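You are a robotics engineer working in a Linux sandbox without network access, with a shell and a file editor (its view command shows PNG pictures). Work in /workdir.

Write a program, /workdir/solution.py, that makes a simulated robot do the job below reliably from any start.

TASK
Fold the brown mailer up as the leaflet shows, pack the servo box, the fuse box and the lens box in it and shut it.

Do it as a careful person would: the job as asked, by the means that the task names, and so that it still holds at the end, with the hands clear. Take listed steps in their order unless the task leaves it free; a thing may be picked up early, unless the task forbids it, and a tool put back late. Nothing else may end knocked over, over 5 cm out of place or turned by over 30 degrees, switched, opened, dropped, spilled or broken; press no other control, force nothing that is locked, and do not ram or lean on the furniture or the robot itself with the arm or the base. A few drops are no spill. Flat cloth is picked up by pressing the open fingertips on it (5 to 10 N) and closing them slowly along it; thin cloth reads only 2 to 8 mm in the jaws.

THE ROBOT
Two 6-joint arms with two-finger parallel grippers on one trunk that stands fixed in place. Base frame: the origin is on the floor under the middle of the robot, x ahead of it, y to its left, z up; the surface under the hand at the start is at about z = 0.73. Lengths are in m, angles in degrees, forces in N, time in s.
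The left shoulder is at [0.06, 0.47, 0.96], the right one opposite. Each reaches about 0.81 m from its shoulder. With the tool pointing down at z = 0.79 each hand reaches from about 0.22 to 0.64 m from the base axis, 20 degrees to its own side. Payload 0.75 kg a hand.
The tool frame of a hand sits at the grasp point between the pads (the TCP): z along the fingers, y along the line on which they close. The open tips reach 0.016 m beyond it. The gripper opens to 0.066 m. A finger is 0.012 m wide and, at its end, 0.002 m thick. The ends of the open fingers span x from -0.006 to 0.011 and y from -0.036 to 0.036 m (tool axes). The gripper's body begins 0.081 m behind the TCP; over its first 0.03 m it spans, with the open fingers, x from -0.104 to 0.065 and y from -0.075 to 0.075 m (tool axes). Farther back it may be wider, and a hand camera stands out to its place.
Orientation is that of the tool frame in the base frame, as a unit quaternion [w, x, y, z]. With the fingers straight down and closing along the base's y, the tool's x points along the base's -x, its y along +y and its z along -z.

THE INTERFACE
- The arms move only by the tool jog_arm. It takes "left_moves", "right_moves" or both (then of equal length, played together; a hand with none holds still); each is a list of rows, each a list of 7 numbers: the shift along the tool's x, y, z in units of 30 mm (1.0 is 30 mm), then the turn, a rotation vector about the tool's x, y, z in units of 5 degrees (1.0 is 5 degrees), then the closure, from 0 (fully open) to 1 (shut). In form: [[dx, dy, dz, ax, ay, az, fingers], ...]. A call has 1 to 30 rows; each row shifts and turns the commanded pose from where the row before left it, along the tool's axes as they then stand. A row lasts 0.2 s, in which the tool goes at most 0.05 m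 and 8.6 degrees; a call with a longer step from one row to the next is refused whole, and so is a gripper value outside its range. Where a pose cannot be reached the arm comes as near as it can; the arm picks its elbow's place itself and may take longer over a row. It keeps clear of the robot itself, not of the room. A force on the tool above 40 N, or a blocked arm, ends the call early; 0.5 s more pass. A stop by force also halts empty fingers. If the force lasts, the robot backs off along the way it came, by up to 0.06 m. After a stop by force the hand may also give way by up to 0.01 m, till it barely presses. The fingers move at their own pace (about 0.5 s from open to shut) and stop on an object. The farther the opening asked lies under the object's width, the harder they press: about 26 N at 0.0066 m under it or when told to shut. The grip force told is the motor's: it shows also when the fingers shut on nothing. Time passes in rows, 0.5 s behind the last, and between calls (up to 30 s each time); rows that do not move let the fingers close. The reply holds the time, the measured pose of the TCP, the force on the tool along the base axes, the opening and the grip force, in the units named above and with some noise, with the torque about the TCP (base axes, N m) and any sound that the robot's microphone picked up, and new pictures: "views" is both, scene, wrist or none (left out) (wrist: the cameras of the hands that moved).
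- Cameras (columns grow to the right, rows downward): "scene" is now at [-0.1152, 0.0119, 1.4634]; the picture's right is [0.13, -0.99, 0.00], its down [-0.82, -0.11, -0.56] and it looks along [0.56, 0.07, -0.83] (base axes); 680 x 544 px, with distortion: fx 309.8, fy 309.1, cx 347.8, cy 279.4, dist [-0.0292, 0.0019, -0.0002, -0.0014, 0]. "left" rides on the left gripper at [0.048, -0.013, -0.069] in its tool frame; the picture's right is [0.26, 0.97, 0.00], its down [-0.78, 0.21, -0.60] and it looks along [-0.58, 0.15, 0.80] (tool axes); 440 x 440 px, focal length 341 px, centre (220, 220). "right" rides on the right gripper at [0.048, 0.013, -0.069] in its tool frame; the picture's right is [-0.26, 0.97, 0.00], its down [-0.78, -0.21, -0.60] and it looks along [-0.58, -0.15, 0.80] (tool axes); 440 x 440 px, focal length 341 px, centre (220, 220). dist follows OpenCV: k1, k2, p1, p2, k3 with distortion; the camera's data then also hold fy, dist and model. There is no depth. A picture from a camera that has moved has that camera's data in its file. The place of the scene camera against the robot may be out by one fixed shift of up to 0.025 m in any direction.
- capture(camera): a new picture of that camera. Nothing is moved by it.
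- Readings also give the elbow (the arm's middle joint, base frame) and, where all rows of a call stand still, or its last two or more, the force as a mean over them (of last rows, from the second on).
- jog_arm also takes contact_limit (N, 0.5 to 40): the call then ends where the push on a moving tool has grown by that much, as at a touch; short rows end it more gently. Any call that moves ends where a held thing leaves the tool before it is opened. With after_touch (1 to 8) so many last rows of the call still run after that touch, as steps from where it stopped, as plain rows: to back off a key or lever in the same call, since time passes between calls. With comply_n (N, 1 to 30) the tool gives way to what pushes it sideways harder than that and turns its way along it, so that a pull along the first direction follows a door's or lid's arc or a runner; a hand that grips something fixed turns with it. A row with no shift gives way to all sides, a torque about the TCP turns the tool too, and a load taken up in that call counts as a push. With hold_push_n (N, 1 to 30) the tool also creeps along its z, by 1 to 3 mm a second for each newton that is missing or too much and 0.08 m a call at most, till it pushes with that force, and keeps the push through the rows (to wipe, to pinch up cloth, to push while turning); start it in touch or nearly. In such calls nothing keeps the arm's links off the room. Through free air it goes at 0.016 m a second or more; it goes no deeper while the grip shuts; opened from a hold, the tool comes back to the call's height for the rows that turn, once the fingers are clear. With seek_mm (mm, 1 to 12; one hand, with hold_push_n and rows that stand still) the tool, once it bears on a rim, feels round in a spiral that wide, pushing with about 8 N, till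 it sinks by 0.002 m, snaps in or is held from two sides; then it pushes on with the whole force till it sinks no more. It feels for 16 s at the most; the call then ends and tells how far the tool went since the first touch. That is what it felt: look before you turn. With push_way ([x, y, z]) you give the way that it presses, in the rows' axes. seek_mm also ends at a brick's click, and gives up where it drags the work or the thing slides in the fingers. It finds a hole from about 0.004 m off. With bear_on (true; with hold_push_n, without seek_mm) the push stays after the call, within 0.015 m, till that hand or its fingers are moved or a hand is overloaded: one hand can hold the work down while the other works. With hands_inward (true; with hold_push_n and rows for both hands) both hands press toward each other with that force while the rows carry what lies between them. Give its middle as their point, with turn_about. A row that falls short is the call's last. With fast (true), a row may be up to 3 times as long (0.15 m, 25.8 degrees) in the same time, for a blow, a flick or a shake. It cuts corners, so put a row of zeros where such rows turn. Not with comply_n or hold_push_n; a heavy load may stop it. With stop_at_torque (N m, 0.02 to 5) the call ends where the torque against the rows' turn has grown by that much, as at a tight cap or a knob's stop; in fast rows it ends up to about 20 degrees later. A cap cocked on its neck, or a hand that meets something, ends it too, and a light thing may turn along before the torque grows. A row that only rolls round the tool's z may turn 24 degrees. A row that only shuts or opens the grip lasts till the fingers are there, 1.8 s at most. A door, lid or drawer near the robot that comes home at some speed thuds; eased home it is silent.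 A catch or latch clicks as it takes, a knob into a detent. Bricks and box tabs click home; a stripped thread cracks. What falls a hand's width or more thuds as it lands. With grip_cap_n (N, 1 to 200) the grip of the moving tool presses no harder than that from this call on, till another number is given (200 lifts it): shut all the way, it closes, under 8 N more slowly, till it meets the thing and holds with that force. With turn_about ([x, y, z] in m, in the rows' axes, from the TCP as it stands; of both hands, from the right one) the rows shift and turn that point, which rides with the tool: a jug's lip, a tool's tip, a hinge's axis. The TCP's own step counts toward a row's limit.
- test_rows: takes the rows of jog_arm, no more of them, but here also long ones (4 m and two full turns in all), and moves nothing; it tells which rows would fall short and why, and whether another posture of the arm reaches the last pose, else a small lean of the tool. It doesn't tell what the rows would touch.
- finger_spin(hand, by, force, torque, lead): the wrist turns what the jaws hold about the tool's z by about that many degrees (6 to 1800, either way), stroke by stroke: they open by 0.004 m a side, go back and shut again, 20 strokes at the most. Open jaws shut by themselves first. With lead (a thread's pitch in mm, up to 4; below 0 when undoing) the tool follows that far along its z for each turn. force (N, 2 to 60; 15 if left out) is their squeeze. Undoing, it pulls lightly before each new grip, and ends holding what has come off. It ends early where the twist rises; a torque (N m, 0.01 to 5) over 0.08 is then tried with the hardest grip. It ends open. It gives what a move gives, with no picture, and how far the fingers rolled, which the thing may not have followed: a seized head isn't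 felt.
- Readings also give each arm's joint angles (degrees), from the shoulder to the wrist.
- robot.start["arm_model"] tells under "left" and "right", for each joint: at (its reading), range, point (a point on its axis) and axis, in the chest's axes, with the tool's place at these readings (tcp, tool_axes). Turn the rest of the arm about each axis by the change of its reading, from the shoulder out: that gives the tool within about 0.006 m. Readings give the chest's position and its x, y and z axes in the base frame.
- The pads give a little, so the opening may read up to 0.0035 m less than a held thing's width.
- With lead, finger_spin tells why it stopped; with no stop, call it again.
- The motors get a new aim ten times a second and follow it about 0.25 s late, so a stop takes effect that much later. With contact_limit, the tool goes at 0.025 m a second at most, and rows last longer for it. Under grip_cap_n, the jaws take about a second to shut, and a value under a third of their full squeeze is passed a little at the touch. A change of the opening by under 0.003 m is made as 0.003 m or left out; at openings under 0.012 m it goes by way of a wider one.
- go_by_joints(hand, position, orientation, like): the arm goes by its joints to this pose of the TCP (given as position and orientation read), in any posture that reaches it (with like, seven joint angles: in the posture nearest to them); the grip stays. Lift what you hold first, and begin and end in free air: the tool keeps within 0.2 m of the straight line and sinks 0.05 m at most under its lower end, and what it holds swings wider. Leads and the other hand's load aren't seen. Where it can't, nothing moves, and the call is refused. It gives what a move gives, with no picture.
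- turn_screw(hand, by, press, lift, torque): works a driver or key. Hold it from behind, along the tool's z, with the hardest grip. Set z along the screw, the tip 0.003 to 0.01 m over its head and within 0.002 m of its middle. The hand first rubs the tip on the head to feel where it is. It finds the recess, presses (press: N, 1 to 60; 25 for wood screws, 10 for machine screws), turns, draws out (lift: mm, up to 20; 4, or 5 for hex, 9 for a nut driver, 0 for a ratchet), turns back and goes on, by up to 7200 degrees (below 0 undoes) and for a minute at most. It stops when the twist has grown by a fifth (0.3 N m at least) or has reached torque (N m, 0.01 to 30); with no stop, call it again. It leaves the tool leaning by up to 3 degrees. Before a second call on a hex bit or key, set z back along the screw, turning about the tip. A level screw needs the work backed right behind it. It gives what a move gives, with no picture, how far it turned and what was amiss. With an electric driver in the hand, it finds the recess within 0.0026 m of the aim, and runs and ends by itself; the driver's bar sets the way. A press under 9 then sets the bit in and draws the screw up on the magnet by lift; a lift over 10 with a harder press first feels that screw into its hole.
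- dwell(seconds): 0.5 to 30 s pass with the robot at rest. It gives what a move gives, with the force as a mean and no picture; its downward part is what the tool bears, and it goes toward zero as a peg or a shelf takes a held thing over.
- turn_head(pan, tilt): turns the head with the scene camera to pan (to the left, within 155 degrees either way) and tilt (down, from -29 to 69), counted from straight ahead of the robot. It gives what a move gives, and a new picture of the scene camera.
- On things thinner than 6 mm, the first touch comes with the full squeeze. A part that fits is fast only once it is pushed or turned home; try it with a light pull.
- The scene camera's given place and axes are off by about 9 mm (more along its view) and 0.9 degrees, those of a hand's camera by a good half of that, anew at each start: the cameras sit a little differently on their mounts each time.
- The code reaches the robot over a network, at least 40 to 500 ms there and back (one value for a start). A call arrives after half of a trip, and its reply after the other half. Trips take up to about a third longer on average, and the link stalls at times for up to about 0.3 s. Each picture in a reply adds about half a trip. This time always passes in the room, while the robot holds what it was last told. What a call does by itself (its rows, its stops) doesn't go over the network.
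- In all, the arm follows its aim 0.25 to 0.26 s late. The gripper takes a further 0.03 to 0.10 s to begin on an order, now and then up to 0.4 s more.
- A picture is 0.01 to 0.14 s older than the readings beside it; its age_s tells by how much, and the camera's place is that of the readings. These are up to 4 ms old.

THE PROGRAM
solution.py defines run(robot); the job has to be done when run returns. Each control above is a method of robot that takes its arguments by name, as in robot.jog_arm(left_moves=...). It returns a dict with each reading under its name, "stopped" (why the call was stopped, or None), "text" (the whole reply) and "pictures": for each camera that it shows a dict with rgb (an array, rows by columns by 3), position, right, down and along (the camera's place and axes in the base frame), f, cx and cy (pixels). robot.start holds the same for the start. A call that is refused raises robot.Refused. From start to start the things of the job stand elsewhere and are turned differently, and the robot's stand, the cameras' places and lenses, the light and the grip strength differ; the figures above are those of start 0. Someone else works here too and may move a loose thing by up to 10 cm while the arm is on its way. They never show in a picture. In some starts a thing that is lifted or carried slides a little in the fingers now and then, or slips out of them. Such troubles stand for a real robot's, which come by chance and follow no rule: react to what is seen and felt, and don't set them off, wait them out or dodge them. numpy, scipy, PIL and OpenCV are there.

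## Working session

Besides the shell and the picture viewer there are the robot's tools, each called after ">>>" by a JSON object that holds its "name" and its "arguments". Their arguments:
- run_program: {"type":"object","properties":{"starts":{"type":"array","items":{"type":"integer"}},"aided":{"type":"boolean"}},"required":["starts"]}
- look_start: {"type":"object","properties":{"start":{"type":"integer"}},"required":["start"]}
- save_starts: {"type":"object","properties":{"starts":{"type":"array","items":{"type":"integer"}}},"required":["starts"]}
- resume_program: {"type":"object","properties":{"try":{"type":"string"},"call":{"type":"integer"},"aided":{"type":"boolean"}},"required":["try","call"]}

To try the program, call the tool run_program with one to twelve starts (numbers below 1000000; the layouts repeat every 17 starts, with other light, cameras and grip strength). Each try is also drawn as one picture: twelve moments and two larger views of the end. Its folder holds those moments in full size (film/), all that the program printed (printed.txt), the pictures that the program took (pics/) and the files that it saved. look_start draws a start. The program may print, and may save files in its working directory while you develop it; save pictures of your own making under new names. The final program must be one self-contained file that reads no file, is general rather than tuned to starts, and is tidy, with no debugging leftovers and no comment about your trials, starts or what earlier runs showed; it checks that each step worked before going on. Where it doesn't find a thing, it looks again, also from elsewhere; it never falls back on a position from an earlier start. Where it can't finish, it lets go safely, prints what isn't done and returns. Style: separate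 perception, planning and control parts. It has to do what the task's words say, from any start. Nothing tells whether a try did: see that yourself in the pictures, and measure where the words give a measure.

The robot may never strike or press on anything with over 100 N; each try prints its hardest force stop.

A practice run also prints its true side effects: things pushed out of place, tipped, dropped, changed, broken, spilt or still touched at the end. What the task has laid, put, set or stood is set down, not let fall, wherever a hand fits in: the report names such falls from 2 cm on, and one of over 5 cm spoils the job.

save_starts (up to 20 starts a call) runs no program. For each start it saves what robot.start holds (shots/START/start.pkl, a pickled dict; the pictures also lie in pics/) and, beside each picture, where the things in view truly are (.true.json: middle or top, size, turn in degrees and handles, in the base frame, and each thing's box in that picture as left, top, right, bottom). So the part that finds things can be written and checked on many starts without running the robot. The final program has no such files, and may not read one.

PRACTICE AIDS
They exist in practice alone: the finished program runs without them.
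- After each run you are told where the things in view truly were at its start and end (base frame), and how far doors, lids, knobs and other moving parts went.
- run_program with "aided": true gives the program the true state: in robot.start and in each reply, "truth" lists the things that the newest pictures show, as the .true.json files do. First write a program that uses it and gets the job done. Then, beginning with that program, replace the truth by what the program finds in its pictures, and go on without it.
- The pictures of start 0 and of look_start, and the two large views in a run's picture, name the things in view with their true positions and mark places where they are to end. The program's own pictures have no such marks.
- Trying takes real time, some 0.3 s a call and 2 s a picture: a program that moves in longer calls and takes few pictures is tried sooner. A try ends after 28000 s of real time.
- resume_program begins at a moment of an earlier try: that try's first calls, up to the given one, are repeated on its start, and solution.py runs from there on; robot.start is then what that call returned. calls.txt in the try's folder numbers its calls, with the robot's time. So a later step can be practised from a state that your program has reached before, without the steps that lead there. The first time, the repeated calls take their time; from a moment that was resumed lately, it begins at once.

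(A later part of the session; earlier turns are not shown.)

```bash
cd /workdir; cat src/g_poses.py; cat src/b_model.py
```

```text
def pushing_pose(belief, hinge, angle, spot, axes, grip=1.0, finger=0, panel=None, folds=None):
    """The pose whose fingers hold a hinge at an angle by bearing on a panel's outer face.

    The fingertip is near `spot` (flat u, v in mm); where the finger's flank would meet the panel first,
    the hand stands back by that much.
    """
    panel = panel or hinge
    rotation, shift = belief.frames({**(folds or {}), hinge: angle})[panel]
    pose = at_tip(rotation @ vec(*spot, 0) * MM + shift, axes, grip, finger)
    flat = (finger_cloud(pose, finger) - shift) @ rotation
    intrusion = flat[beside_panel(panel, flat) < 1.5 * MM, 2].max(initial=0)
    return pose._replace(position=pose.position - intrusion * rotation[:, 2])


def inner_normal(belief, panel, folds):
    return belief.frames(folds)[panel][0][:, 2]


def anchor_pose(belief, hand):
    """Both open fingers on a flat side wall, which keeps the blank from sliding and from turning."""
    return at_tip(belief.point(0, SIDE[hand] * 150, 5), belief.axes @ attitude(hand, 32, 0, -90), 0.0)


TowHold = namedtuple("TowHold", "panel u v angles")


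def towing_pose(belief, hand, hold):
    """The fingertips together on a flat panel; the hand's attitude does not follow the mailer's."""
    return at_tip(belief.point(hold.u, SIDE[hand] * hold.v, 5), attitude(hand, *hold.angles), 0.94)


def towed(pose, start, end):
    """Where a hand goes when the spot under its fingertips goes with the mailer from one place to another."""
    spot = (pose.position + pose.axes @ TIP - vec(*start[:2], 0)) * (1, 1, 0)
    return shifted(pose, vec(*(end - start)[:2], 0) + turn(Z, end[2] - start[2]) @ spot - spot)


Nip = namedtuple("Nip", "panel spot finger tilt roll gap push squeeze")
NIP_LEVEL = -2.7  # the roll at which one finger stands on the card and the other on the table


def nip_for(hand, part):
    """How a hand creases up a flat panel; `finger` is the one that stands on the card."""
    s = SIDE[hand]
    return {"inner": Nip(hand + " inner", (0, 216 * s), -s, 0, 42, 5, 15, 6),
            "wing": Nip(hand + " wing", (184, 132.4 * s), -s, -28, 33, 8, 15, 6),
            "front": Nip("front", (-115.7, -35 * s), s, -25, 40, 3.5, 19, 11)}[part]


def nip_axes(outward, nip, roll):
    closing = -nip.finger * outward
    upright = np.array([np.cross(closing, -Z), closing, -Z]).T
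    return rot(np.cross(outward, Z), roll) @ rot(closing, nip.tilt) @ upright


def tilt_rise(nip):
    """How much higher the middle of a tilted fingertip is than its lower corner."""
    return 5.75 * MM * abs(np.sin(np.radians(nip.tilt)))


def nip_pose(belief, nip, roll, opening=FULL_OPENING):
    """One finger stands on the card behind a hinge, the other at the panel's edge; a roll lifts that edge."""
    outward = belief.axes @ PANELS[nip.panel].outward
    foot = belief.point(*nip.spot, 3.3) - (FULL_OPENING - nip.gap * MM) * outward
    rise = tilt_rise(nip) + 2.5 * MM * np.sin(np.radians(roll))
    return at_tip(foot + Z * rise, nip_axes(outward, nip, roll), grip_for(opening / MM), nip.finger)


def curl_pose(belief, nip, start, angle):
    """The outer finger of the nip, turning the front wall over from the angle `start`."""
    inward, under = belief.axes @ X, np.interp(angle, (55, 90), (59 * np.sin(np.radians(start)) - 4, 21))
    if angle < 84:
        point = belief.point(*nip.spot, 0, "front", {"front": angle}) + (0.1 * inward - Z) * under * MM
    else:
        point = belief.point(nip.spot[0] + under, nip.spot[1], 0, "front", {"front": angle})
    grip = np.interp(angle, (min(start, 70), 80), (0, 0.67))
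    return at_tip(point + Z * tilt_rise(nip), nip_axes(-inward, nip, 0), grip, -nip.finger)


def scoop_pose(belief, hand, v):
    """The hand leaning over, its lower finger on the table, to slide under a wing."""
    s = SIDE[hand]
    return at_tip(belief.point(184, s * v, 4.5), belief.axes @ attitude(hand, 52), 0.0, s)


def wing_hold_pose(belief, hand, back, grip=1.0):
    """The hand holding a wing while the back wall, and the lid with it, stand at an angle."""
    s, wing, along = SIDE[hand], hand + " wing", scoop_pose(belief, hand, 0).axes[:, 2]
    closing = -unit(np.cross(along, belief.axes @ rot(-Y, back) @ X))
    folds = {"back": back, wing: np.degrees(np.arctan(np.tan(np.radians(36)) * np.cos(np.radians(back))))}
    axes = np.array([np.cross(closing, along), closing, along]).T
    return at_tip(belief.point(184, s * 110, 1.5, wing, folds), axes, grip, s)


def back_push_pose(belief, hand, angle):
    return pushing_pose(belief, "back", angle, (235, SIDE[hand] * 55), belief.axes @ attitude(hand, 45), panel="tuck")


def ear_push_pose(belief, hand, wall, angle):
    share = min(1, angle / 138)
    u, angles = (-90, (35, 5, 70)) if wall == "front" else (82, (43 + 9 * share, -10 - 4 * share, 75 - 13 * share))
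    axes = belief.axes @ attitude(hand, *angles)
    return pushing_pose(belief, f"{hand} {wall} ear", angle, (u, SIDE[hand] * 125), axes)


EAR_FLANK = TIP + vec(9.95, 0, -14) * MM


def ear_hold_pose(belief, hand, share):
    """The fingers' flanks on the two ears of a side; as `share` goes to 1 they draw front and back wall upright."""
    s = SIDE[hand]
    axes = belief.axes @ attitude(hand, 52, 0, 90) @ rot(vec(0.956, 0, 0.292), -14 * s)
    folds = {wall: belief.fold(wall) + share * (92 - belief.fold(wall)) for wall in ("front", "back")}
    front, back = (belief.point(u, 133 * s, 1.5, f"{hand} {wall} ear", folds) for u, wall in zip((-103.3, 103.3), folds))
    return Pose((front + back) / 2 - axes @ EAR_FLANK, axes, grip_for(abs((back - front) @ axes[:, 1]) / MM - 14))


def ear_hold_correction(belief, pose, upright=88):
    """The ear hold closed or opened, and rocked, so that front and back wall come nearer to upright."""
    front, back = belief.fold("front"), belief.fold("back")
    narrower = 0.6 * MM * (2 * upright - front - back)
    pose = swung(pose, pose.position + pose.axes @ TIP, belief.axes @ Y, np.clip(1.2 * (front - back), -4, 4))
    return shifted(pose, -0.42 * narrower * Z)._replace(grip=min(1, pose.grip + narrower / FULL_OPENING))


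WALL_KEYS = (  # outer, top and inner fold; the finger's reach past the inner hinge; lean, pitch, spin; opening; u; push
    (0, 0, 20, 52, 44, 0, 90, 40, 20, 0),
    (0, 3, 36, 49, 44, 0, 90, 40, 20, 1),
    (0, 3, 36, 24, 44, 0, 90, 40, 20, 1),
    (16, 8, 36, 23, 48, 0, 90, 40, 20, 2),
    (45, 8, 40, 27, 34, -8, 125, 37, 12, 2),
    (90, 8, 42, 32, 16, -22, 175, 34, 8, 2),
    (68, 2, 30, 6, 18, -22, 175, 34, 8, 0),
    (90, 6, 34, 6, 14, -24, 180, 34, 8, 3),
    (91, 40, 40, 6, 8, -24, 180, 34, 8, 9),
    (91, 68, 40, 7, 3, -24, 180, 34, 8, 7),
    (91, 88, 42, 9, 0, -24, 180, 34, 8, 4),
    (90, 94, 48, 27, 0, -24, 180, 38, 8, 2),
    (90, 96, 60, 52, 0, -24, 180, 38, 8, 1))
WALL_UPRIGHT, WALL_ROLLED = 7, len(WALL_KEYS) - 1


def wall_hinges(hand):
    return [f"{hand} {part}" for part in ("outer", "top", "inner")]


def wall_pose(belief, hand, keys):
    """The finger that lifts a side wall and rolls it over its ears, and the force that it needs."""
    *angles, reach, lean, pitch, spin, opening, u, push = keys
    folds, inner, s = dict(zip(wall_hinges(hand), angles)), hand + " inner", SIDE[hand]
    axes = belief.axes @ attitude(hand, lean, pitch, spin)
    pose = pushing_pose(belief, inner, folds[inner], (u, s * (159 + reach)), axes, grip_for(opening), s, folds=folds)
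    return off_table(pose, 3 * MM), push * inner_normal(belief, inner, folds)


def over_wall_pose(belief, hand, u, v, z, opening):
    return at_tip(belief.point(u, SIDE[hand] * v, z), belief.axes @ attitude(hand, 0, -24, 180), grip_for(opening))


def wall_pinch_pose(belief, hand, opening):
    """The jaws round a rolled side wall at this opening, the outer finger at the outer wall."""
    return over_wall_pose(belief, hand, 8, 94.5 - opening / 2, 12, opening)


def inside_hold_pose(belief, hand, spot):
    """Shut fingers on the packed box that stands at a spot, which holds the mailer down."""
    return at_tip(spot + Z * (BOX_HEIGHT + 2 * MM), belief.axes @ attitude(hand, 8, -26, 180))


def wall_hold_pose(belief, hand):
    """One finger on top of a side wall, the hand leaning out of the lid's way."""
    s = SIDE[hand]
    return at_tip(belief.point(0, s * 89.5, 62.3), belief.axes @ attitude(hand, 55), 0.55, -s)


def tuck_hold_pose(belief, hand, angle, grip=1.0):
    point = belief.point(256, SIDE[hand] * 58, 1.5, "tuck", {"tuck": angle})
    return at_tip(point, belief.axes @ attitude(hand, 72, -angle, -90), grip)


def wing_pose(belief, hand, angle):
    """One finger behind the lid, the other folding a wing toward it."""
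    s, opening = SIDE[hand], np.interp(angle, (0, 100, 120, 140, 160, 175), (52, 48, 41, 30, 19, 9))
    axes = belief.axes @ attitude(hand, 70, 0, -90)
    return pushing_pose(belief, hand + " wing", angle, (172, s * 120), axes, grip_for(opening), s)


def crease_pose(belief, hand, lid, tuck):
    """The fingers on the root of the tuck, drawing the lid forward."""
    share = np.clip((lid + tuck - 60) / 116, 0, 1)
    axes = belief.axes @ attitude(hand, 35 - 28 * share, -5 - 44 * share)
    return pushing_pose(belief, "tuck", tuck, (238.5, -SIDE[hand] * 30), axes, 0.94, folds={"lid": lid})


def straddle_pose(belief, hand, lid, tuck, reach=31):
    """One finger on the tuck and one on the lid, astride their crease."""
    s, opening = SIDE[hand], 2 * reach * np.cos(np.radians(tuck / 2)) + 3.3
    axes = belief.axes @ attitude(hand, 12, 90 - lid - tuck / 2, 90)
    return pushing_pose(belief, "tuck", tuck, (225.5 + reach, -s * 30), axes, grip_for(opening), -s, folds={"lid": lid})


def lid_press_pose(belief, hand, lid, opening=52, pitch=-12):
    s, axes = SIDE[hand], belief.axes @ attitude(hand, 12, pitch, 90)
    return pushing_pose(belief, "lid", lid, (194.5, -s * 30), axes, grip_for(opening), s)

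# ----------------------------------------------------------------------------
# The mailer: a tree of rigid panels. Its frame stands on the table under the
# middle of the floor, with u toward the lid, v to the left and z up.
# ----------------------------------------------------------------------------

CARD = 3 * MM


class Panel:
    """One panel as it lies in the flat blank; a positive fold lifts it off the table."""

    def __init__(self, parent, hinge, outward, outline):
        self.parent = parent
        self.hinge = vec(hinge[0] * MM, hinge[1] * MM, CARD / 2)
        self.outward = vec(*outward, 0)
        self.axis = np.cross(self.outward, Z)
        self.outline = np.array([(u * MM, v * MM, CARD / 2) for u, v in outline])


def mirrored(half):
    return half + [(u, -v) for u, v in reversed(half)]


def make_panels():
    panels = {
        "floor": Panel(None, (0, 0), (1, 0), mirrored([(-56.5, 93), (56.5, 93)])),
        "front": Panel("floor", (-56.5, 0), (-1, 0),
                       mirrored([(-106, 4), (-110, 9.5), (-115.7, 11.5), (-115.7, 89.7), (-56.5, 89.7)])),
        "back": Panel("floor", (56.5, 0), (1, 0), mirrored([(56.5, 89.7), (115.8, 89.7)])),
        "lid": Panel("back", (115.8, 0), (1, 0), mirrored([(115.8, 82), (225.5, 82)])),
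        "tuck": Panel("lid", (225.5, 0), (1, 0),
                      mirrored([(225.5, 78), (260.3, 78), (269, 74.7), (275.3, 68.7), (279.3, 60)])),
    }
    ear = [(60.4, 89.7), (60.4, 137), (64.5, 141.5), (98.6, 141.5), (112.3, 116.6), (114.6, 89.7)]
    wing = [(118.8, 82), (121.7, 95), (128.3, 104.8), (137.6, 114), (147.9, 122), (165.5, 132.4),
            (202.4, 132.4), (220.3, 82)]
    inner = [(-54, 159), (-51.3, 216), (-41, 216), (-39, 219), (-20, 219), (-18, 216)]
    inner += [(-u, v) for u, v in reversed(inner)]
    for side, s in SIDE.items():
        for name, parent, v, outline in (
                ("front ear", "front", 89.7, [(-u, v) for u, v in ear]),
                ("back ear", "back", 89.7, ear),
                ("wing", "lid", 82, wing),
                ("outer", "floor", 93, [(-58, 93), (-58, 152.3), (58, 152.3), (58, 93)]),
                ("top", side + " outer", 152.3, [(-54.3, 152.3), (-54, 159), (54, 159), (54.3, 152.3)]),
                ("inner", side + " top", 159, inner)):
            panels[f"{side} {name}"] = Panel(parent, (0, s * v), (0, s), [(a, s * b) for a, b in outline])
    return panels


PANELS = make_panels()
HINGES = list(PANELS)[1:]


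def lineage(name):
    """The hinges between the floor and this panel."""
    return [] if name == "floor" else lineage(PANELS[name].parent) + [name]


def panel_frames(origin, axes, folds):
    """For each panel the rotation and shift that take its flat coordinates to the base frame."""
    frames = {"floor": (axes, origin)}
    for name in HINGES:
        panel = PANELS[name]
        rotation, shift = frames[panel.parent]
        folded = rotation @ turn(panel.axis, folds[name])
        frames[name] = folded, shift + (rotation - folded) @ panel.hinge
    return frames


def inside_outline(outline, points):
    """Which points lie within a polygon (first two coordinates)."""
    a, b = outline[:, None, :2], np.roll(outline, -1, 0)[:, None, :2]
    u, v = points[..., 0], points[..., 1]
    crosses = (a[..., 1] > v) != (b[..., 1] > v)
    along = (v - a[..., 1]) / np.where(crosses, b[..., 1] - a[..., 1], 1)
    return (crosses & (u < a[..., 0] + along * (b[..., 0] - a[..., 0]))).sum(0) % 2 == 1


def edge_pieces(longest=20 * MM, samples=5):
    """Short stretches of the edges of both faces of all panels: their panels and flat sample points."""
    names, points = [], []
    for name, panel in PANELS.items():
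        for a, b in zip(panel.outline, np.roll(panel.outline, -1, 0)):
            length = np.linalg.norm(b - a)
            if length > 9 * MM:
                count = int(np.ceil(length / longest))
                for piece in np.linspace(a, b, count * samples + 2)[1:-1].reshape(count, samples, 3):
                    names += [name, name]
                    points += [piece - Z * CARD / 2, piece + Z * CARD / 2]
    return np.array(names), np.array(points)


EDGE_PANELS, EDGE_POINTS = edge_pieces()


def cross_z(a, b):
    return a[..., 0] * b[..., 1] - a[..., 1] * b[..., 0]


def cast_rays(frames, eye, targets):
    """What rays from an eye through targets meet first on the mailer.

    Gives the range as a share of the target's (infinite for a miss) and the face's normal (zero on a cut rim).
    """
    nearest, normals = np.full(len(targets), np.inf), np.zeros((len(targets), 3))
    for name, (rotation, shift) in frames.items():
        outline = PANELS[name].outline
        start, rays = (eye - shift) @ rotation, (targets - eye) @ rotation + 1e-12
        enter, leave = np.sort((vec(0, CARD)[:, None] - start[2]) / rays[:, 2], 0)
        on_face = (enter > 0) & inside_outline(outline, start + enter[:, None] * rays)
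        corners, sides = (outline - start)[:, None], (np.roll(outline, -1, 0) - outline)[:, None]
        across, along = (cross_z(corners, line) / cross_z(rays, sides) for line in (sides, rays))
        on_rim = (along >= 0) & (along <= 1) & (across > np.maximum(enter, 0)) & (across < leave)
        share = np.where(on_face, enter, np.where(on_rim, across, np.inf).min(0))
        hits = share < nearest
        nearest[hits], normals[hits] = share[hits], np.outer(on_face[hits] * np.sign(start[2]), rotation[:, 2])
    return nearest, normals
```

```bash
cd /workdir; cat dev/hook.py; cat dev/dry.py; cat dev/S dev/L dev/relook.py
```

```text
import pickle, base64, zlib, sys, time as _time, traceback
np.set_printoptions(precision=1, suppress=True, linewidth=200)
LOG = open('log.txt', 'w')
_print = print
def print(*a):
    LOG.write(' '.join(str(x) for x in a) + '\n'); LOG.flush()
def fmt(v, n=0): return ','.join(f'{x:.{n}f}' for x in v)
TRUE_NAME = {'front': 'front wall', 'back': 'back wall', 'lid': 'lid', 'tuck': 'tuck flap'}
for _s in SIDE:
    TRUE_NAME.update({_s + ' front ear': _s + ' front ear', _s + ' back ear': _s + ' back ear', _s + ' wing': _s + ' lid wing',
                      _s + ' outer': _s + ' outer wall', _s + ' top': _s + ' wall top', _s + ' inner': _s + ' inner wall'})
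def short(n): return ''.join(w[0] for w in n.split())
class Dev:
    calls = 0; truth = {}; seen = set(); derived = set(); log = []; step = 0; job = None
def absorb(r):
    Dev.seen = set(); Dev.derived = set()
    for t in r.get('truth', []):
        n = t['name'].replace('brown mailer ', ''); Dev.truth[n] = t; Dev.seen.add(n)
    m = Dev.truth.get('brown mailer')
    for w, sign in (('front', -1), ('back', 1)):
        ears = [Dev.truth[f'{s} {w} ear'] for s in SIDE if f'{s} {w} ear' in Dev.seen]
        if m and ears and w + ' wall' not in Dev.seen and Dev.truth.get(w + ' wall', {}).get('now', 0) > 30:
            a = np.mean([vec(*e['axis']) * np.sign(e['axis'][2]) for e in ears], 0); u = rot(Z, m['yaw'] + 90) @ X
            Dev.truth[w + ' wall'] = dict(Dev.truth[w + ' wall'], now=round(float(np.degrees(np.arctan2(a[2], sign * a @ u))), 1)); Dev.derived.add(w + ' wall')
def true_folds(seen=False): return {n: Dev.truth[t]['now'] for n, t in TRUE_NAME.items() if t in Dev.truth and (not seen or t in Dev.seen | Dev.derived)}
def true_text():
    m = Dev.truth.get('brown mailer')
    if not m: return ''
    return f"M{fmt(1000*vec(*m['centre'][:2]))},{wrap(m['yaw']+90, 360):.0f}" + (f",t{m['tilt']:.0f} " if m['tilt'] > 0.9 else ' ') + ' '.join(f"{short(n)}={a:.0f}" for n, a in true_folds(True).items() if abs(a) > 1.9)
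SKIP = {'call', 'play', 'follow', 'move', 'go', 'view', 'act', '<lambda>', 'ensure', 'reach_fold', '<listcomp>', 'run', '<module>', 'logged_look', 'checked_ensure', 'logged_move', 'shift', 'command_by_joints', 'main', 'logged_sight'}
def tag():
    names, f = [], sys._getframe(1)
    while f:
        if f.f_code.co_filename == tag.__code__.co_filename and f.f_code.co_name not in SKIP: names.append(f.f_code.co_name)
        f = f.f_back
    return '/'.join(names[::-1][1:][-3:])
_call = Rig.call
def call(self, name, **kw):
    r = _call(self, name, **kw); Dev.calls += 1; absorb(r)
    hands = [h for h in SIDE if h + '_moves' in kw]
    Dev.log.append(dict(n=Dev.calls, name=name, reply={k: (v if k != 'pictures' else {c: {a: b for a, b in p.items() if a != 'rgb'} for c, p in v.items()}) for k, v in r.items() if k not in ('truth',)}, truth=dict(Dev.truth), seen=set(Dev.seen), x=self.belief.x.copy(), cov=self.belief.cov.copy() if name == 'capture' else None,
                        arms={h: (self.arms[h].joints.copy(), self.arms[h].slack.copy(), self.arms[h].push.copy()) for h in hands}, tag=tag()))
    extra = [l[:110] for l in r['text'].split('\n') if not l.startswith(('time', 'left_', 'right_', 'chest', 'head pan', 'left joints allow', 'right joints allow')) and 'stops so far' not in l]
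    if name == 'capture': Dev.pictures.append((kw['camera'], true_folds(True))); return r
    out = f"#{Dev.calls} {tag()}"
    for h in hands:
        out += f" {h[0]}:{fmt(1000*self.belief.axes.T@(self.tip(h)-self.belief.origin))} e{fmt(1000*self.lag(h))} F{fmt(r[h+'_contact_force'])} w{1000*self.opening(h):.1f}/{r[h+'_finger_force']:.0f}"
    print(out, '|', true_text(), *(['!!'] + extra if extra and name == 'jog_arm' else []))
    return r
Rig.call = call
Dev.pictures = []
def true_pose(b):
    m = Dev.truth['brown mailer']; src = [vec(0, 0)]; dst = [vec(*m['centre'][:2])]
    piv = {'front': (-56.5, 0), 'back': (56.5, 0), 'left outer': (0, 93), 'right outer': (0, -93)}
    for n, p in piv.items():
        if TRUE_NAME[n] in Dev.seen: src.append(vec(*p) * MM); dst.append(vec(*Dev.truth[TRUE_NAME[n]]['pivot'][:2]))
    src, dst = np.array(src), np.array(dst); a, c = src - src.mean(0), dst - dst.mean(0); y0 = np.radians(m['yaw'] + 90)
    yaw = np.arctan2((a[:, 0] * c[:, 1] - a[:, 1] * c[:, 0]).sum() + 0.004 * np.sin(y0), (a * c).sum() + 0.004 * np.cos(y0))
    return vec(*(dst.mean(0) - turn(Z, yaw)[:2, :2] @ src.mean(0)), yaw)
_look = Skills.look
def logged_look(self, *hands, **kw):
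    Dev.pictures = []; t = _time.process_time(); o = _look(self, *hands, **kw); b = self.belief
    seen = {}
    for _, folds in Dev.pictures: seen.update(folds)
    text = ''
    if 'brown mailer' in Dev.truth:
        d = b.x[POSE] - true_pose(b); text = f"dP{fmt(1000*d[:2],1)},{np.degrees(wrap(d[2])):.1f} "
    for n in HINGES:
        true = seen.get(n); s = np.degrees(b.spread(FOLD[n]))
        if true is not None and abs(b.fold(n) - true) > 2.5: text += f"{short(n)}={b.fold(n):.0f}~{s:.0f}({true:.0f})! "
        elif s > 3: text += f"{short(n)}={b.fold(n):.0f}~{s:.0f} "
    print(f"#{Dev.calls} LOOK {tag()} {','.join(hands)} {_time.process_time()-t:.1f}s {text}" + (f"unseen {set(('scene',)+hands)-o.seen} " if len(o.seen) <= len(hands) else '') + (f"missed {[short(m) for m in o.missed]}" if o.missed else ''))
    return o
Skills.look = logged_look
_sight = Boxes.sight_box
def logged_sight(self, hand, name, near):
    ok = _sight(self, hand, name, near); t = next((t for n, t in Dev.truth.items() if n.startswith(name)), None); text = ''
    if ok: box = self.boxes[name]; text = f"{fmt(1000*box.place[:2])},{box.yaw:.0f}"
    if t: text += f" true {fmt(1000*vec(*t['centre']))},{t['yaw']:.0f}" + (f" tilt {t['tilt']:.0f}" if t.get('tilt', 0) > 1 else '')
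    print(f"#{Dev.calls} SIGHT {tag()} {hand} {name} {ok} {text}")
    return ok
Boxes.sight_box = logged_sight
def checkpoint(job, name):
    rig = job.rig
    arms = {h: dict(a.__dict__, goal=tuple(a.goal), command=tuple(a.command)) for h, a in rig.arms.items()}
    views = {c: dict(v.__dict__, rgb=v.rgb.shape, smooth=None) for c, v in job.last_views.items()}
    extra = {k: v for k, v in job.__dict__.items() if k not in ('rig', 'belief', 'bay', 'boxes', 'last_views')}
    pickle.dump(dict(calls=Dev.calls, step=Dev.step, truth=Dev.truth, belief=rig.belief.__dict__, arms=arms, clicks=rig.clicks, views=views, extra=extra,
                     bay=job.bay and tuple(job.bay), boxes={n: tuple(b) for n, b in job.boxes.items()}), open(f'state_{Dev.calls}.pkl', 'wb'))
    print(f"== {Dev.calls} t={rig.reply['time']:.0f} {name}", true_text())
class Abort(Exception): pass
Dev.tries = {}; Dev.first = 0; BUDGET = 750; RETRIES = 2
_ensure = Skills.ensure
def checked_ensure(self, aim, done, act, *a, **kw):
    def main():
        Dev.tries[aim] = Dev.tries.get(aim, 0) + 1
        checkpoint(self, aim)
        if Dev.calls - Dev.first > BUDGET or (Dev.tries[aim] > RETRIES and not aim.startswith(('move', 'tow', 'fold the back part', 'pack'))): raise Abort(aim)
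        act()
    return _ensure(self, aim, done, main, *a, **kw)
Skills.ensure = checked_ensure
def begin(robot):
    job = Job(robot); rig = job.rig
    if STATE:
        s = pickle.loads(zlib.decompress(base64.b64decode(STATE)))
        Dev.calls, Dev.truth, Dev.step, rig.clicks = s['calls'], s['truth'], s['step'], s['clicks']; rig.belief.__dict__.update(s['belief']); job.__dict__.update(s['extra'])
        for h, a in s['arms'].items(): rig.arms[h].__dict__.update(a, goal=Pose(*a['goal']), command=Pose(*a['command']))
        job.bay = s['bay'] and Bay(*s['bay']); job.boxes = {n: Box(*b) for n, b in s['boxes'].items()}
        for c, v in s['views'].items():
            job.last_views[c] = View.__new__(View); job.last_views[c].__dict__.update(v, rgb=np.zeros(v['rgb'], np.uint8))
    absorb(robot.start); Dev.first = Dev.calls
    return job
def run(robot):
    job = Dev.job = begin(robot); steps = job.steps(); result = 'DONE'
    try:
        for Dev.step in range(Dev.step, min(UPTO, len(steps))):
            checkpoint(job, 'STEP ' + steps[Dev.step][0]); steps[Dev.step][1]()
        Dev.step += 1; checkpoint(job, 'END')
        if UPTO >= len(steps): job.let_go()
    except (Failure, Abort) as failure:
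        result = f'STOPPED in {steps[min(Dev.step, len(steps) - 1)][0]}: {failure}'
    except Exception:
        print(traceback.format_exc()); result = 'CRASH'
    print('RESULT', result, f"t={job.rig.reply['time']:.0f} cpu={_time.process_time():.0f}", true_text()); _print(result)
    pickle.dump(Dev.log, open('log.pkl', 'wb'))
_move = Rig.move
def logged_move(self, paths, *a, **kw):
    if self.belief.spread(POSE)[0] < 0.02 and NEAR:
        fr = self.belief.frames(); up = [n for n in PANELS if fr[n][0][2, 2] < 0.95]; low = {}
        fine = subdivide({h: [self.goal(h)] + list(p) for h, p in paths.items()}, 0.02, 10)
        for h, path in fine.items():
            o = OTHER[h]; tree = cKDTree(body_cloud(fine[o][-1] if o in fine else self.goal(o)))
            for p in path:
                B = body_cloud(p); g = {short(n): panel_gap(fr, n, B) for n in up}
                g['table'] = B[:, 2].min() - TABLE; g['hand'] = tree.query(B[::3], distance_upper_bound=0.03)[0].min()
                g['plate'] = np.hypot(np.maximum(B[:, 0] - 0.18, 0), np.maximum(B[:, 2] - 0.83, 0)).min()
                for k, v in g.items(): low[h[0] + ':' + k] = min(low.get(h[0] + ':' + k, 1), v)
        bad = [f'{k}={1000*v:.0f}' for k, v in low.items() if v < 0.004]
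        if bad: print('   near', *bad)
    return _move(self, paths, *a, **kw)
Rig.move = logged_move
NEAR = True
"""Kinematic dry run: no pictures, folds as expected."""
import sys; sys.path.insert(0,'/workdir/dev')
from lib import *
import lib
NS=Job.__init__.__globals__
BAYS={}; QUICK='-q' in sys.argv; sys.argv=[a for a in sys.argv if a!='-q']
class Refused(Exception): pass
class Fake:
    Refused=Refused
    def __init__(s,start):
        s.start=pickle.load(open(f'/workdir/shots/{start}/start.pkl','rb')); s.n=0; s.t=0
        s.cmd={h:Pose(*read_pose(s.start,h),0.0) for h in SIDE}; s.q={h:read_joints(s.start,h) for h in SIDE}; s.width={h:None for h in SIDE}
    def reply(s):
        s.n+=1; r=dict(stopped=None,text='')
        for h in SIDE:
            q=s.q[h]; tool,axes,piv,d=chain(h,q); sag=SAG_PER_METRE*(d*np.cross(tool-0.12*axes[:,2]-piv,-Z)).sum(1); q=q+sag
            p,a=chain(h,q)[:2]; x,y,z,w=Rotation.from_matrix(a).as_quat(); k=-SIDE[h]; j=np.degrees(q)
            r.update({h+'_wrist_torque':np.zeros(3),h+'_position':p,h+'_orientation':(w,x,y,z),h+'_joint angles':[k*j[0],j[1],0,j[2],k*j[3],j[4],k*j[5]],h+'_gripper_width':FULL_OPENING*(1-s.cmd[h].grip),h+'_contact_force':np.zeros(3)})
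        return r
    def jog_arm(s,**kw):
        for h in SIDE:
            for row in kw.get(h+'_moves',[]):
                c=s.cmd[h]; s.cmd[h]=Pose(c.position+c.axes@vec(*row[:3])*0.03,c.axes@from_rotvec(np.radians(vec(*row[3:6])*5)),row[6]); s.t+=0.2
                q=inverse_kinematics(h,*s.cmd[h][:2],s.q[h])
                if q is None: raise Failure('OUT OF REACH')
                if np.abs(q-s.q[h]).max()>np.radians(25) or np.any(np.abs(q)>np.radians([175,105,165,178,128,178])): print('   joints',h,where(),np.degrees(q).round(),np.degrees(np.abs(q-s.q[h]).max()).round())
                s.q[h]=q
        s.t+=0.7; return s.reply()
    def go_by_joints(s,hand,position,orientation,**kw):
        w,x,y,z=orientation; s.cmd[hand]=Pose(vec(*position),Rotation.from_quat([x,y,z,w]).as_matrix(),s.cmd[hand].grip); s.q[hand]=upright_joints(hand,*s.cmd[hand][:2]); return s.reply()
    def dwell(s,seconds): s.t+=seconds; return s.reply()
def where():
    f=sys._getframe(); out=[]
    while f:
        if isinstance(f.f_locals.get('self'),Job) and f.f_code.co_name not in('ensure','reach_fold','<lambda>','act'): out.append(f.f_code.co_name)
        f=f.f_back
    return '/'.join(out[::-1][-3:])
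class Dry(Job):
    def setup(s,start,bay,rng=None):
        T={t['name']:t for t in json.load(open(f'/workdir/shots/{start}/pics/000_scene.true.json'))['things']}
        m=T['brown mailer']; s.belief.reset(POSE,vec(*m['centre'][:2],np.radians(m['yaw']+90)),1e-3); s.bay=bay
        s.belief.reset(CALIBRATION,0,1e-4)
        s.true={n:Box(n,vec(*T[n+' box']['centre'][:2],TABLE),T[n+' box']['yaw']) for n in BOX_SIZE}
        for c in ('scene','left','right'): s.last_views[c]=View(c,s.rig.reply)
        for h in SIDE: s.rig.jump(h,home(h))
        s.log=[]
    def get_bearings(s): s.calibrate(CALIBRATION_VIEWS)
    def look(s,*h,slip=0):
        for k in FOLD.values(): s.belief.reset(k,s.belief.x[k],0.01 if s.belief.x[k] else 1e-4)
        s.belief.reset(POSE,s.belief.x[POSE],1e-3)
    def find_box(s,name):
        if not s.inspect(name,s.true[name].place): raise Failure('cannot inspect '+name)
    def sight_box(s,hand,name,near): s.boxes[name]=s.true[name]; return True
    def check_boxes(s,names): [s.box(n) for n in names]
    def measure(s,hand,hinges,slip=0):
        if QUICK: s.look()
        else: super().measure(hand,hinges)
    def holds(s,h,w): return True
    def transfer(s,name,grasp,target,inside=False):
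        print(f'   {"pack" if inside else "PARK"} {name} {tuple(grasp)} {s.boxes[name].place[:2].round(3)} -> {target.place[:2].round(3)} {target.yaw%180:.0f}')
        old=s.pick; 
        def pick(n,g):
            ok=old(n,g); s.true[name]=target; return ok
        s.pick=pick
        try: super().transfer(name,grasp,target,inside)
        finally: del s.pick
def main(start,upto=99):
    r=Fake(start); j=Dry(r); j.setup(start,Bay(*BAYS[start],[])); t=time.time(); print('start',start,np.round(j.bay[:3],3),j.lead)
    for name,step in j.steps()[:upto]:
        try: step()
        except Failure as f: print('  FAILED',name,f); break
    print(f'  calls {r.n} sim {r.t:.0f}s cpu {time.time()-t:.0f}s')
if __name__=='__main__':
    BAYS.update(pickle.load(open('/workdir/dev/bays.pkl','rb')))
    upto=int(sys.argv[1])
    for s in sys.argv[2:]: main(int(s),upto)
#!/bin/bash
# S run...: summary of runs
for r in "$@"; do d=$(ls -d /workdir/runs/$r* | head -1); echo "--- $(basename $d)"; grep -E '^(==|While|RESULT|Traceback|[A-Za-z]*Error)' $d/log.txt | cut -c1-${W:-170}; done
#!/bin/bash
# L run [from [to [width]]]: log of a run
d=$(ls -d /workdir/runs/$1* | head -1)
awk -v a=${2:-0} -v b=${3:-99999} '/^#/{n=substr($1,2)+0} n>=a && n<=b' $d/log.txt | cut -c1-${4:-200}
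"""relook.py run n...: redo the LOOK that ended at call n"""
import sys,os; sys.path.insert(0,'/workdir/dev')
from fitlib import *
def group(C,n):
    g=[n]
    while 'scene' not in C[g[0]]['reply']['pictures']: g.insert(0,g[0]-1)
    return [C[k] for k in g]
def report(b,E):
    T={}
    for e in E: T.update({n:e['truth'][t]['now'] for n,t in TRUE_NAME.items() if t in e['seen']})
    d=b.x[POSE]-true_pose(E[-1]['truth'])
    return f"dP{1000*d[0]:.1f},{1000*d[1]:.1f},{np.degrees(d[2]):.1f} "+' '.join(f"{short(n)}={b.fold(n):.0f}~{np.degrees(b.spread(FOLD[n])):.0f}({T.get(n,np.nan):.0f})" for n in HINGES if abs(b.fold(n)-T.get(n,b.fold(n)))>2.5 or b.spread(FOLD[n])>0.06)
if __name__=='__main__':
    C=captures(sys.argv[1]); ims=[]
    for n in map(int,sys.argv[2:]):
        E=group(C,n); b=belief_of(E[0]); V=[view_of(e) for e in E]; t=time.time(); o=updated(b,V,eval(os.environ.get("FORMER","{}")))
        print(n,f'{time.time()-t:.1f}s score {o.score:.0f}',o.seen,[short(m) for m in o.missed],report(o.belief,E))
        ims+=[cv2.resize(overlay(o.belief,v),(660,660)) for v in V]
    save(ims[:6],3 if len(ims)!=4 else 2)
```

```bash
cd /workdir; cat src/f_plan.py; cat src/a_geom.py | sed -n 1,170p
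```

```text
# ----------------------------------------------------------------------------
# Planning
# ----------------------------------------------------------------------------

def attitude(hand, lean, pitch=0, spin=0):
    """Tool axes in the mailer's frame, from fingers down and closing along v.

    The hand leans toward its own side and pitches toward the lid; a spin of 90 degrees
    turns its camera toward its own side.
    """
    s = SIDE[hand]
    return rot(Y, pitch) @ rot(X, -s * lean) @ rot(Z, -s * spin) @ DOWN


def home(hand):
    """Where a hand waits, out of the scene camera's way."""
    return Pose(vec(0.27, SIDE[hand] * 0.40, 0.96), DOWN, 0.0)


def above(pose, back=0.06):
    return shifted(pose, -back * pose.axes[:, 2] + Z * 0.02)


def swung(pose, pivot, axis, degrees):
    rotation = rot(axis, degrees)
    return Pose(pivot + rotation @ (pose.position - pivot), rotation @ pose.axes, pose.grip)


def off_table(pose, height=4 * MM):
    return shifted(pose, Z * max(0, TABLE + height - finger_cloud(pose)[:, 2].min()))


def between_keys(keys, at):
    """A row between those of a table of key values; `at` counts rows."""
    return [np.interp(at, range(len(keys)), column) for column in np.transpose(keys)]


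def finger_cloud(pose, finger=0):
    plus, minus = both_fingers(FINGER_POINTS, FULL_OPENING * (1 - pose.grip))
    return pose.position + {1: plus, -1: minus, 0: np.vstack([plus, minus])}[finger] @ pose.axes.T


def body_cloud(pose):
    return pose.position + BODY_POINTS @ pose.axes.T


def distance_map(outline):
    """Distance (m) from an outline on a millimetre grid, with the grid's corner."""
    corner = outline[:, :2].min(0) - 40 * MM
    cells = (outline[:, 1::-1] - corner[::-1]) / MM
    outside = np.ones(tuple(np.ceil(cells.max(0)[::-1]).astype(int) + 41), np.uint8)
    cv2.fillPoly(outside, [np.round(cells).astype(np.int32)], 0)
    return cv2.distanceTransform(outside, cv2.DIST_L2, 5) * MM, corner


PANEL_DISTANCE = {name: distance_map(panel.outline) for name, panel in PANELS.items()}


def beside_panel(name, flat):
    """How far points in flat coordinates lie beside a panel's outline (40 mm at most)."""
    distance, corner = PANEL_DISTANCE[name]
    cells = np.clip(np.round((flat[:, :2] - corner) / MM).astype(int), 0, np.array(distance.shape) - 1)
    return distance[cells[:, 0], cells[:, 1]]


def panel_gap(frames, name, points):
    flat = (points - frames[name][1]) @ frames[name][0]
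    return np.hypot(beside_panel(name, flat), flat[:, 2] - CARD / 2).min() - CARD / 2


JOINT_RANGE = np.radians([(-170, 170), (-100, 68), (22, 160), (-165, 165), (8, 122), (-170, 170)])
CLEARANCE = 14 * MM
LEAFLET_SLOPE = 0.2


def reachable_joints(hand, pose):
    q = upright_joints(hand, pose.position, pose.axes)
    return q if q is not None and np.all((q > JOINT_RANGE[:, 0]) & (q < JOINT_RANGE[:, 1])) else None


def arm_cloud(hand, joints, grip):
    """Points on the fingers, the hand and the forearm."""
    position, axes, pivots, directions = chain(hand, joints)
    pose = Pose(position, axes, grip)
    ring = 35 * MM * np.array([directions[2], -directions[2], *(s * np.cross(*directions[2:4]) for s in (1, -1))])
    forearm = (np.linspace(pivots[2], pivots[3], 16)[:, None] + ring).reshape(-1, 3)
    return np.vstack([finger_cloud(pose)[::4], body_cloud(pose), forearm])


def box_cloud(box):
    length, width, height = BOX_SIZE[box.name] / MM
    corners = box_corners((-length / 2, -width / 2, 0), (length / 2, width / 2, height))
    return box.place + surface_points(corners, 5 * MM) @ rot(Z, box.yaw).T


def room_gap(bay, points):
    """How far points stay from the robot's plate, the leaflets and the things in the next bay.

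    The bay's clearings are places where a box was seen, so that nothing else stands there.
    """
    x, y, height = (points - Z * TABLE).T

    def corner(beside, over):
        return np.hypot(np.maximum(beside, 0), np.maximum(over, 0)).min()

    to_leaflet, to_line = bay.far + LEAFLET_SLOPE * height - x, bay.left - y
    for place in bay.clearings:
        to_line[np.hypot(x - place[0], y - place[1]) < 0.08] = 0.1
    return min(corner(x - PLATE_FRONT, height + TABLE - PLATE_TOP), to_leaflet.min(),
               corner(to_leaflet - 0.06, to_line + 0.01),
               corner(to_line + 0.035, height - 0.075), corner(to_line + 0.13, height - 0.11))


def panel_outlines(frames):
    return {name: PANELS[name].outline @ rotation.T + shift for name, (rotation, shift) in frames.items()}


class Obstacles:
    """What a hand keeps clear of: the mailer, the bay's bounds, and `others`, points on boxes and the other arm.

    `load` holds points on what the hand carries, in the tool's frame.
    """

    def __init__(self, hand, frames, bay, others, load=()):
        self.hand, self.frames, self.bay = hand, frames, bay
        self.raised = [name for name, outline in panel_outlines(frames).items() if outline[:, 2].max() > TABLE + 6 * MM]
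        self.others, self.load = cKDTree(np.reshape(others, (-1, 3))), np.reshape(load, (-1, 3))

    def gap(self, joints, grip, table=True):
        position, axes = chain(self.hand, joints)[:2]
        points = np.vstack([arm_cloud(self.hand, joints, grip), position + self.load @ axes.T])
        return min(points[:, 2].min() - TABLE - CARD if table else np.inf, room_gap(self.bay, points),
                   self.others.query(points[::2], distance_upper_bound=0.06)[0].min(),
                   *(panel_gap(self.frames, name, points) for name in self.raised))

    def room_at(self, pose, table=True):
        """The gap at a pose; below zero where the arm cannot reach it."""
        joints = reachable_joints(self.hand, pose)
        return -1.0 if joints is None else self.gap(joints, pose.grip, table)


def joint_line(start, end, step=np.radians(6)):
    return np.linspace(start, end, 2 + int(np.abs(end - start).max() / step))[1:]


def waypoints(belief, hand):
    """Places beside, before and over the mailer through which a hand may travel."""
    places = ((-10, 230, 190), (-60, 230, 120), (-50, 130, 130), (-40, 40, 130), (-60, 330, 200), (100, 260, 200),
              (130, 260, 90))
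    return [belief.point(u, SIDE[hand] * v, z) for u, v, z in places] + [home(hand).position]


def plan_route(obstacles, start, goal, places):
    """Poses that lead from one pose to another through free air, by way of some of the given places."""
    hand = obstacles.hand
    ends = [upright_joints(hand, pose.position, pose.axes) for pose in (start, goal)]
    if ends[0] is None or ends[1] is None:
        raise NoWay(f"the {hand} arm cannot reach {np.round(goal.position, 3)}")
    stops = [shifted(pose, Z * lift) for pose in (start, goal) for lift in (0.025, 0.06, 0.12)]
    stops += [shifted(pose, -0.04 * pose.axes[:, 2]) for pose in (start, goal)]
    stops += [Pose(place, axes, goal.grip) for place in places for axes in (start.axes, goal.axes, DOWN)]
    nodes = ends + [q for q in (reachable_joints(hand, stop) for stop in stops) if q is not None]
    grip = min(start.grip, goal.grip)
    gaps = [min(obstacles.gap(q, grip), 1.5 * CLEARANCE) for q in nodes]
    places = [chain(hand, q)[0] for q in nodes]

    def cost(a, b):
        return 0.05 + np.linalg.norm(places[a] - places[b]) + 0.08 * np.abs(nodes[a] - nodes[b]).max()

    def free(a, b):
        line = joint_line(nodes[a], nodes[b], np.radians(2))
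        slack = 0.5 * MM * np.arange(len(line)) - MM
        needed = np.minimum(CLEARANCE, np.minimum(gaps[a] + slack, gaps[b] + slack[::-1]))
        return all(obstacles.gap(q, grip) >= need for q, need in zip(line[:-1], needed))

    queue, done = [(0.0, 0.0, [0])], {k for k in range(2, len(nodes)) if gaps[k] < CLEARANCE}
    while queue:
        _, spent, route = heapq.heappop(queue)
        last = route[-1]
        if last in done or (len(route) > 1 and not free(route[-2], last)):
            continue
        if last == 1:
            return [Pose(*chain(hand, q)[:2], goal.grip)
                    for a, b in zip(route, route[1:]) for q in joint_line(nodes[a], nodes[b])]
        done.add(last)
        for k in set(range(len(nodes))) - done:
            heapq.heappush(queue, (spent + cost(last, k) + cost(k, 1), spent + cost(last, k), route + [k]))
    raise NoWay(f"no free way for the {hand} hand")


CALIBRATION_VIEWS = (  # lean, pitch, spin, the point looked at (u, v), distance
    (15, 20, 0, (120, 30), 0.3), (35, 0, -20, (130, 60), 0.2), (5, 0, 40, (40, 70), 0.26),
    (0, 0, 90, (60, 40), 0.3), (5, -15, 150, (30, 100), 0.24), (0, -20, 100, (140, 90), 0.18))
WORKING_VIEWS = (
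    (25, 0, -90, (60, 60), 0.22), (50, 0, 0, (40, 90), 0.18), (45, 0, 90, (40, 130), 0.17),
    (5, -24, 180, (20, 70), 0.17))


def camera_pose(hand, target, distance, axes):
    """The pose from which a hand's camera looks straight at a target."""
    s = SIDE[hand]
    return Pose(target - axes @ (vec(48, -13 * s, -69) * MM + distance * vec(-0.58, 0.15 * s, 0.80)), axes, 0.0)


def vantage_near(obstacles, target, distance, lean, pitch, spin, room=0.04):
    """A free pose for looking at a target, with an attitude as near as may be to the given one, or None."""
    changes = sorted(itertools.product(range(-20, 50, 10), range(-30, 31, 10)), key=lambda change: np.hypot(*change))
    poses = (camera_pose(obstacles.hand, target, distance, attitude(obstacles.hand, lean + a, pitch + b, spin))
             for a, b in changes)
    return next((pose for pose in poses if obstacles.room_at(pose) > room), None)


def best_vantages(belief, obstacles, view, hinges):
    """Free poses for the camera of `view`, first those that would tell most about some hinges and the mailer's place."""
    hand = view.name
    target = np.mean([belief.point(*PANELS[name].outline.mean(0) / MM, name) for name in hinges], 0)
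    weights = np.zeros(len(belief.x))
    weights[POSE], weights[[FOLD[name] for name in hinges]] = (10, 10, 1), 1
    rated = []
    for *angles, distance in itertools.product((0, 25, 50), (-25, 0, 25), (-90, 0, 90, 170), (0.17, 0.26)):
        pose = camera_pose(hand, target, distance, belief.axes @ attitude(hand, *angles))
        if obstacles.room_at(pose) > 0.03:
            joints = reachable_joints(hand, pose) - belief.x[ZEROS[hand]]
            imagined = view.imagined({**view.joints, hand: joints}, {**view.opening, hand: FULL_OPENING})
            effort = 1 + 0.08 * np.abs(joints - view.joints[hand]).max()
            rated.append((effort * spreads_after(belief, imagined) @ weights, pose))
    return [pose for _, pose in sorted(rated, key=lambda item: item[0])]
import contextlib
import copy
import heapq
import itertools
import re
from collections import namedtuple

import cv2
import numpy as np
from scipy.ndimage import map_coordinates
from scipy.spatial import ConvexHull, cKDTree
from scipy.spatial.transform import Rotation

# ----------------------------------------------------------------------------
# Geometry and arm kinematics
# ----------------------------------------------------------------------------

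MM = 0.001
TABLE = 0.73
PLATE_FRONT, PLATE_TOP = 0.18, 0.83  # the plate that carries the arms
X, Y, Z = np.eye(3)
DOWN = np.diag([-1.0, 1.0, -1.0])
SIDE = {"left": 1, "right": -1}
OTHER = {"left": "right", "right": "left"}


class Failure(Exception):
    """A step that cannot be completed."""


class NoWay(Failure):
    """A move that cannot be planned; nothing has moved."""


def vec(*values):
    return np.array(values, float)


def unit(vectors):
    return vectors / (np.linalg.norm(vectors, axis=-1, keepdims=True) + 1e-12)


def turn(axis, angle):
    """Rotation matrix about a unit axis (radians)."""
    k = np.array([[0, -axis[2], axis[1]], [axis[2], 0, -axis[0]], [-axis[1], axis[0], 0]])
    return np.eye(3) + np.sin(angle) * k + (1 - np.cos(angle)) * k @ k


def rot(axis, degrees):
    return turn(axis, np.radians(degrees))


def from_rotvec(v):
    angle = np.linalg.norm(v)
    return turn(v / angle, angle) if angle > 1e-12 else np.eye(3)


def to_rotvec(matrix):
    return Rotation.from_matrix(matrix).as_rotvec()


def wrap(angle, period=2 * np.pi):
    return (angle + period / 2) % period - period / 2


SHOULDER = {"left": vec(0.06, 0.47, 0.96), "right": vec(0.06, -0.47, 0.96)}
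UPPER_ARM, UPPER_ARM_SKEW = np.hypot(0.05955, 0.3), np.arctan2(0.05955, 0.3)
FOREARM, WRIST_TO_TCP = 0.3, 0.1997
FLANGE = np.array([[0, 0, 1.0], [0, 1, 0], [-1, 0, 0]])


def chain(hand, q):
    """Tool position, tool axes, and a point and the axis of each joint."""
    shoulder, waist = SHOULDER[hand], turn(Z, q[0])
    elbow = shoulder + waist @ turn(Y, q[1] + UPPER_ARM_SKEW) @ (UPPER_ARM * Z)
    forearm = waist @ turn(Y, q[1] + q[2] - np.pi / 2)
    wrist = elbow + FOREARM * forearm[:, 0]
    rolled = forearm @ turn(X, q[3])
    axes = rolled @ turn(Y, q[4]) @ turn(X, q[5]) @ FLANGE
    points = np.array([shoulder, shoulder, elbow, wrist, wrist, wrist])
    directions = np.array([Z, waist[:, 1], waist[:, 1], forearm[:, 0], rolled[:, 1], axes[:, 2]])
    return wrist + WRIST_TO_TCP * axes[:, 2], axes, points, directions


def inverse_kinematics(hand, position, axes, near):
    """The joint angles nearest to `near` that give this tool pose, or None."""
    d = position - WRIST_TO_TCP * axes[:, 2] - SHOULDER[hand]
    cosine = (d @ d - UPPER_ARM ** 2 - FOREARM ** 2) / (2 * UPPER_ARM * FOREARM)
    if abs(cosine) > 1:
        return None
    bend, waist = np.arccos(cosine), np.arctan2(d[1], d[0])
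    shoulder = (np.arctan2(np.hypot(d[0], d[1]), d[2]) - UPPER_ARM_SKEW
                - np.arctan2(FOREARM * np.sin(bend), UPPER_ARM + FOREARM * cosine))
    elbow = bend + UPPER_ARM_SKEW
    m = (turn(Z, waist) @ turn(Y, shoulder + elbow - np.pi / 2)).T @ axes @ FLANGE.T
    roll, pitch, spin = np.arctan2(m[1, 0], -m[2, 0]), np.arccos(np.clip(m[0, 0], -1, 1)), np.arctan2(m[0, 1], m[0, 2])
    options = [near + wrap(vec(waist, shoulder, elbow, *wrist) - near)
               for wrist in ((roll, pitch, spin), (roll + np.pi, -pitch, spin + np.pi))]
    return min(options, key=lambda q: np.abs(q - near).sum())


def upright_joints(hand, position, axes):
    """The joint angles for a tool pose with the wrist bent the usual way and not wound up, or None."""
    q = inverse_kinematics(hand, position, axes, vec(0, 0, 1.5, 0, 1, 0))
    return q if q is None or q[4] > 0 else wrap(q * (1, 1, 1, 1, -1, 1) + (0, 0, 0, np.pi, 0, np.pi))


def read_pose(reply, hand):
    w, x, y, z = reply[hand + "_orientation"]
    return vec(*reply[hand + "_position"]), Rotation.from_quat([x, y, z, w]).as_matrix()


def read_joints(reply, hand):
    """Joint angles as the motors read them, refined by the finer reading of the tool's pose."""
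    j, s = np.radians(reply[hand + "_joint angles"]), -SIDE[hand]
    coarse = vec(s * j[0], j[1], j[3], s * j[4], j[5], s * j[6])
    fine = inverse_kinematics(hand, *read_pose(reply, hand), coarse)
    return coarse if fine is None else fine


def box_corners(low, high):
    return np.array([(x, y, z) for x in (low[0], high[0]) for y in (low[1], high[1]) for z in (low[2], high[2])]) * MM


def surface_points(corners, spacing):
    """Points spread over the convex hull of some corners."""
    points = []
    for a, b, c in corners[ConvexHull(corners).simplices]:
        n = int(np.ceil(max(np.linalg.norm(d) for d in (b - a, c - a, c - b)) / spacing))
        points += [a + (b - a) * i / n + (c - a) * j / n for i in range(n + 1) for j in range(n + 1 - i)]
    points = np.vstack([corners, points])
    return points[np.union1d(np.unique(np.round(points / spacing), axis=0, return_index=True)[1], range(len(corners)))]


# The hand, as convex solids in the tool frame. A finger's y counts from the inner face of its tip.
TIP = vec(1.5, 0, 17) * MM
FULL_OPENING = 0.066
FINGER = np.vstack([box_corners((x0, y0, z), (x1, y1, z))[::2] for z, x0, x1, y0, y1 in (
    (17, -4, 7.5, 0, 1.5), (-33, -19, 23, 5, 25), (-52, -26, 32, 7, 28), (-72, -17, 20, 8, 28))])
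HAND_BODY = [box_corners((-20, -75, -95), (22, 75, -71)), box_corners((-42, -22, -130), (32, 22, -92)),
             box_corners((-36, -36, -215), (36, 36, -130)), box_corners((-104, -24, -134), (-42, 24, -92)),
             box_corners((43, -25, -89), (65, 25, -68))]
FINGER_POINTS = surface_points(FINGER, 3 * MM)
BODY_POINTS = np.vstack([surface_points(part, 8 * MM) for part in HAND_BODY])


def both_fingers(points, opening):
    return [(points + Y * opening / 2) * (1, s, 1) for s in (1, -1)]


Pose = namedtuple("Pose", "position axes grip")


def grip_for(millimetres):
    """The closure that leaves the jaws this far open."""
    return float(np.clip(1 - millimetres * MM / FULL_OPENING, 0, 1))


def at_tip(point, axes, grip=1.0, finger=0):
    """The pose that puts a fingertip at a point; finger is +1 or -1 along the tool's y, 0 for between."""
    return Pose(point - axes @ (TIP + Y * finger * FULL_OPENING / 2 * (1 - grip)), axes, grip)


def shifted(pose, by):
    return pose._replace(position=pose.position + by)
```

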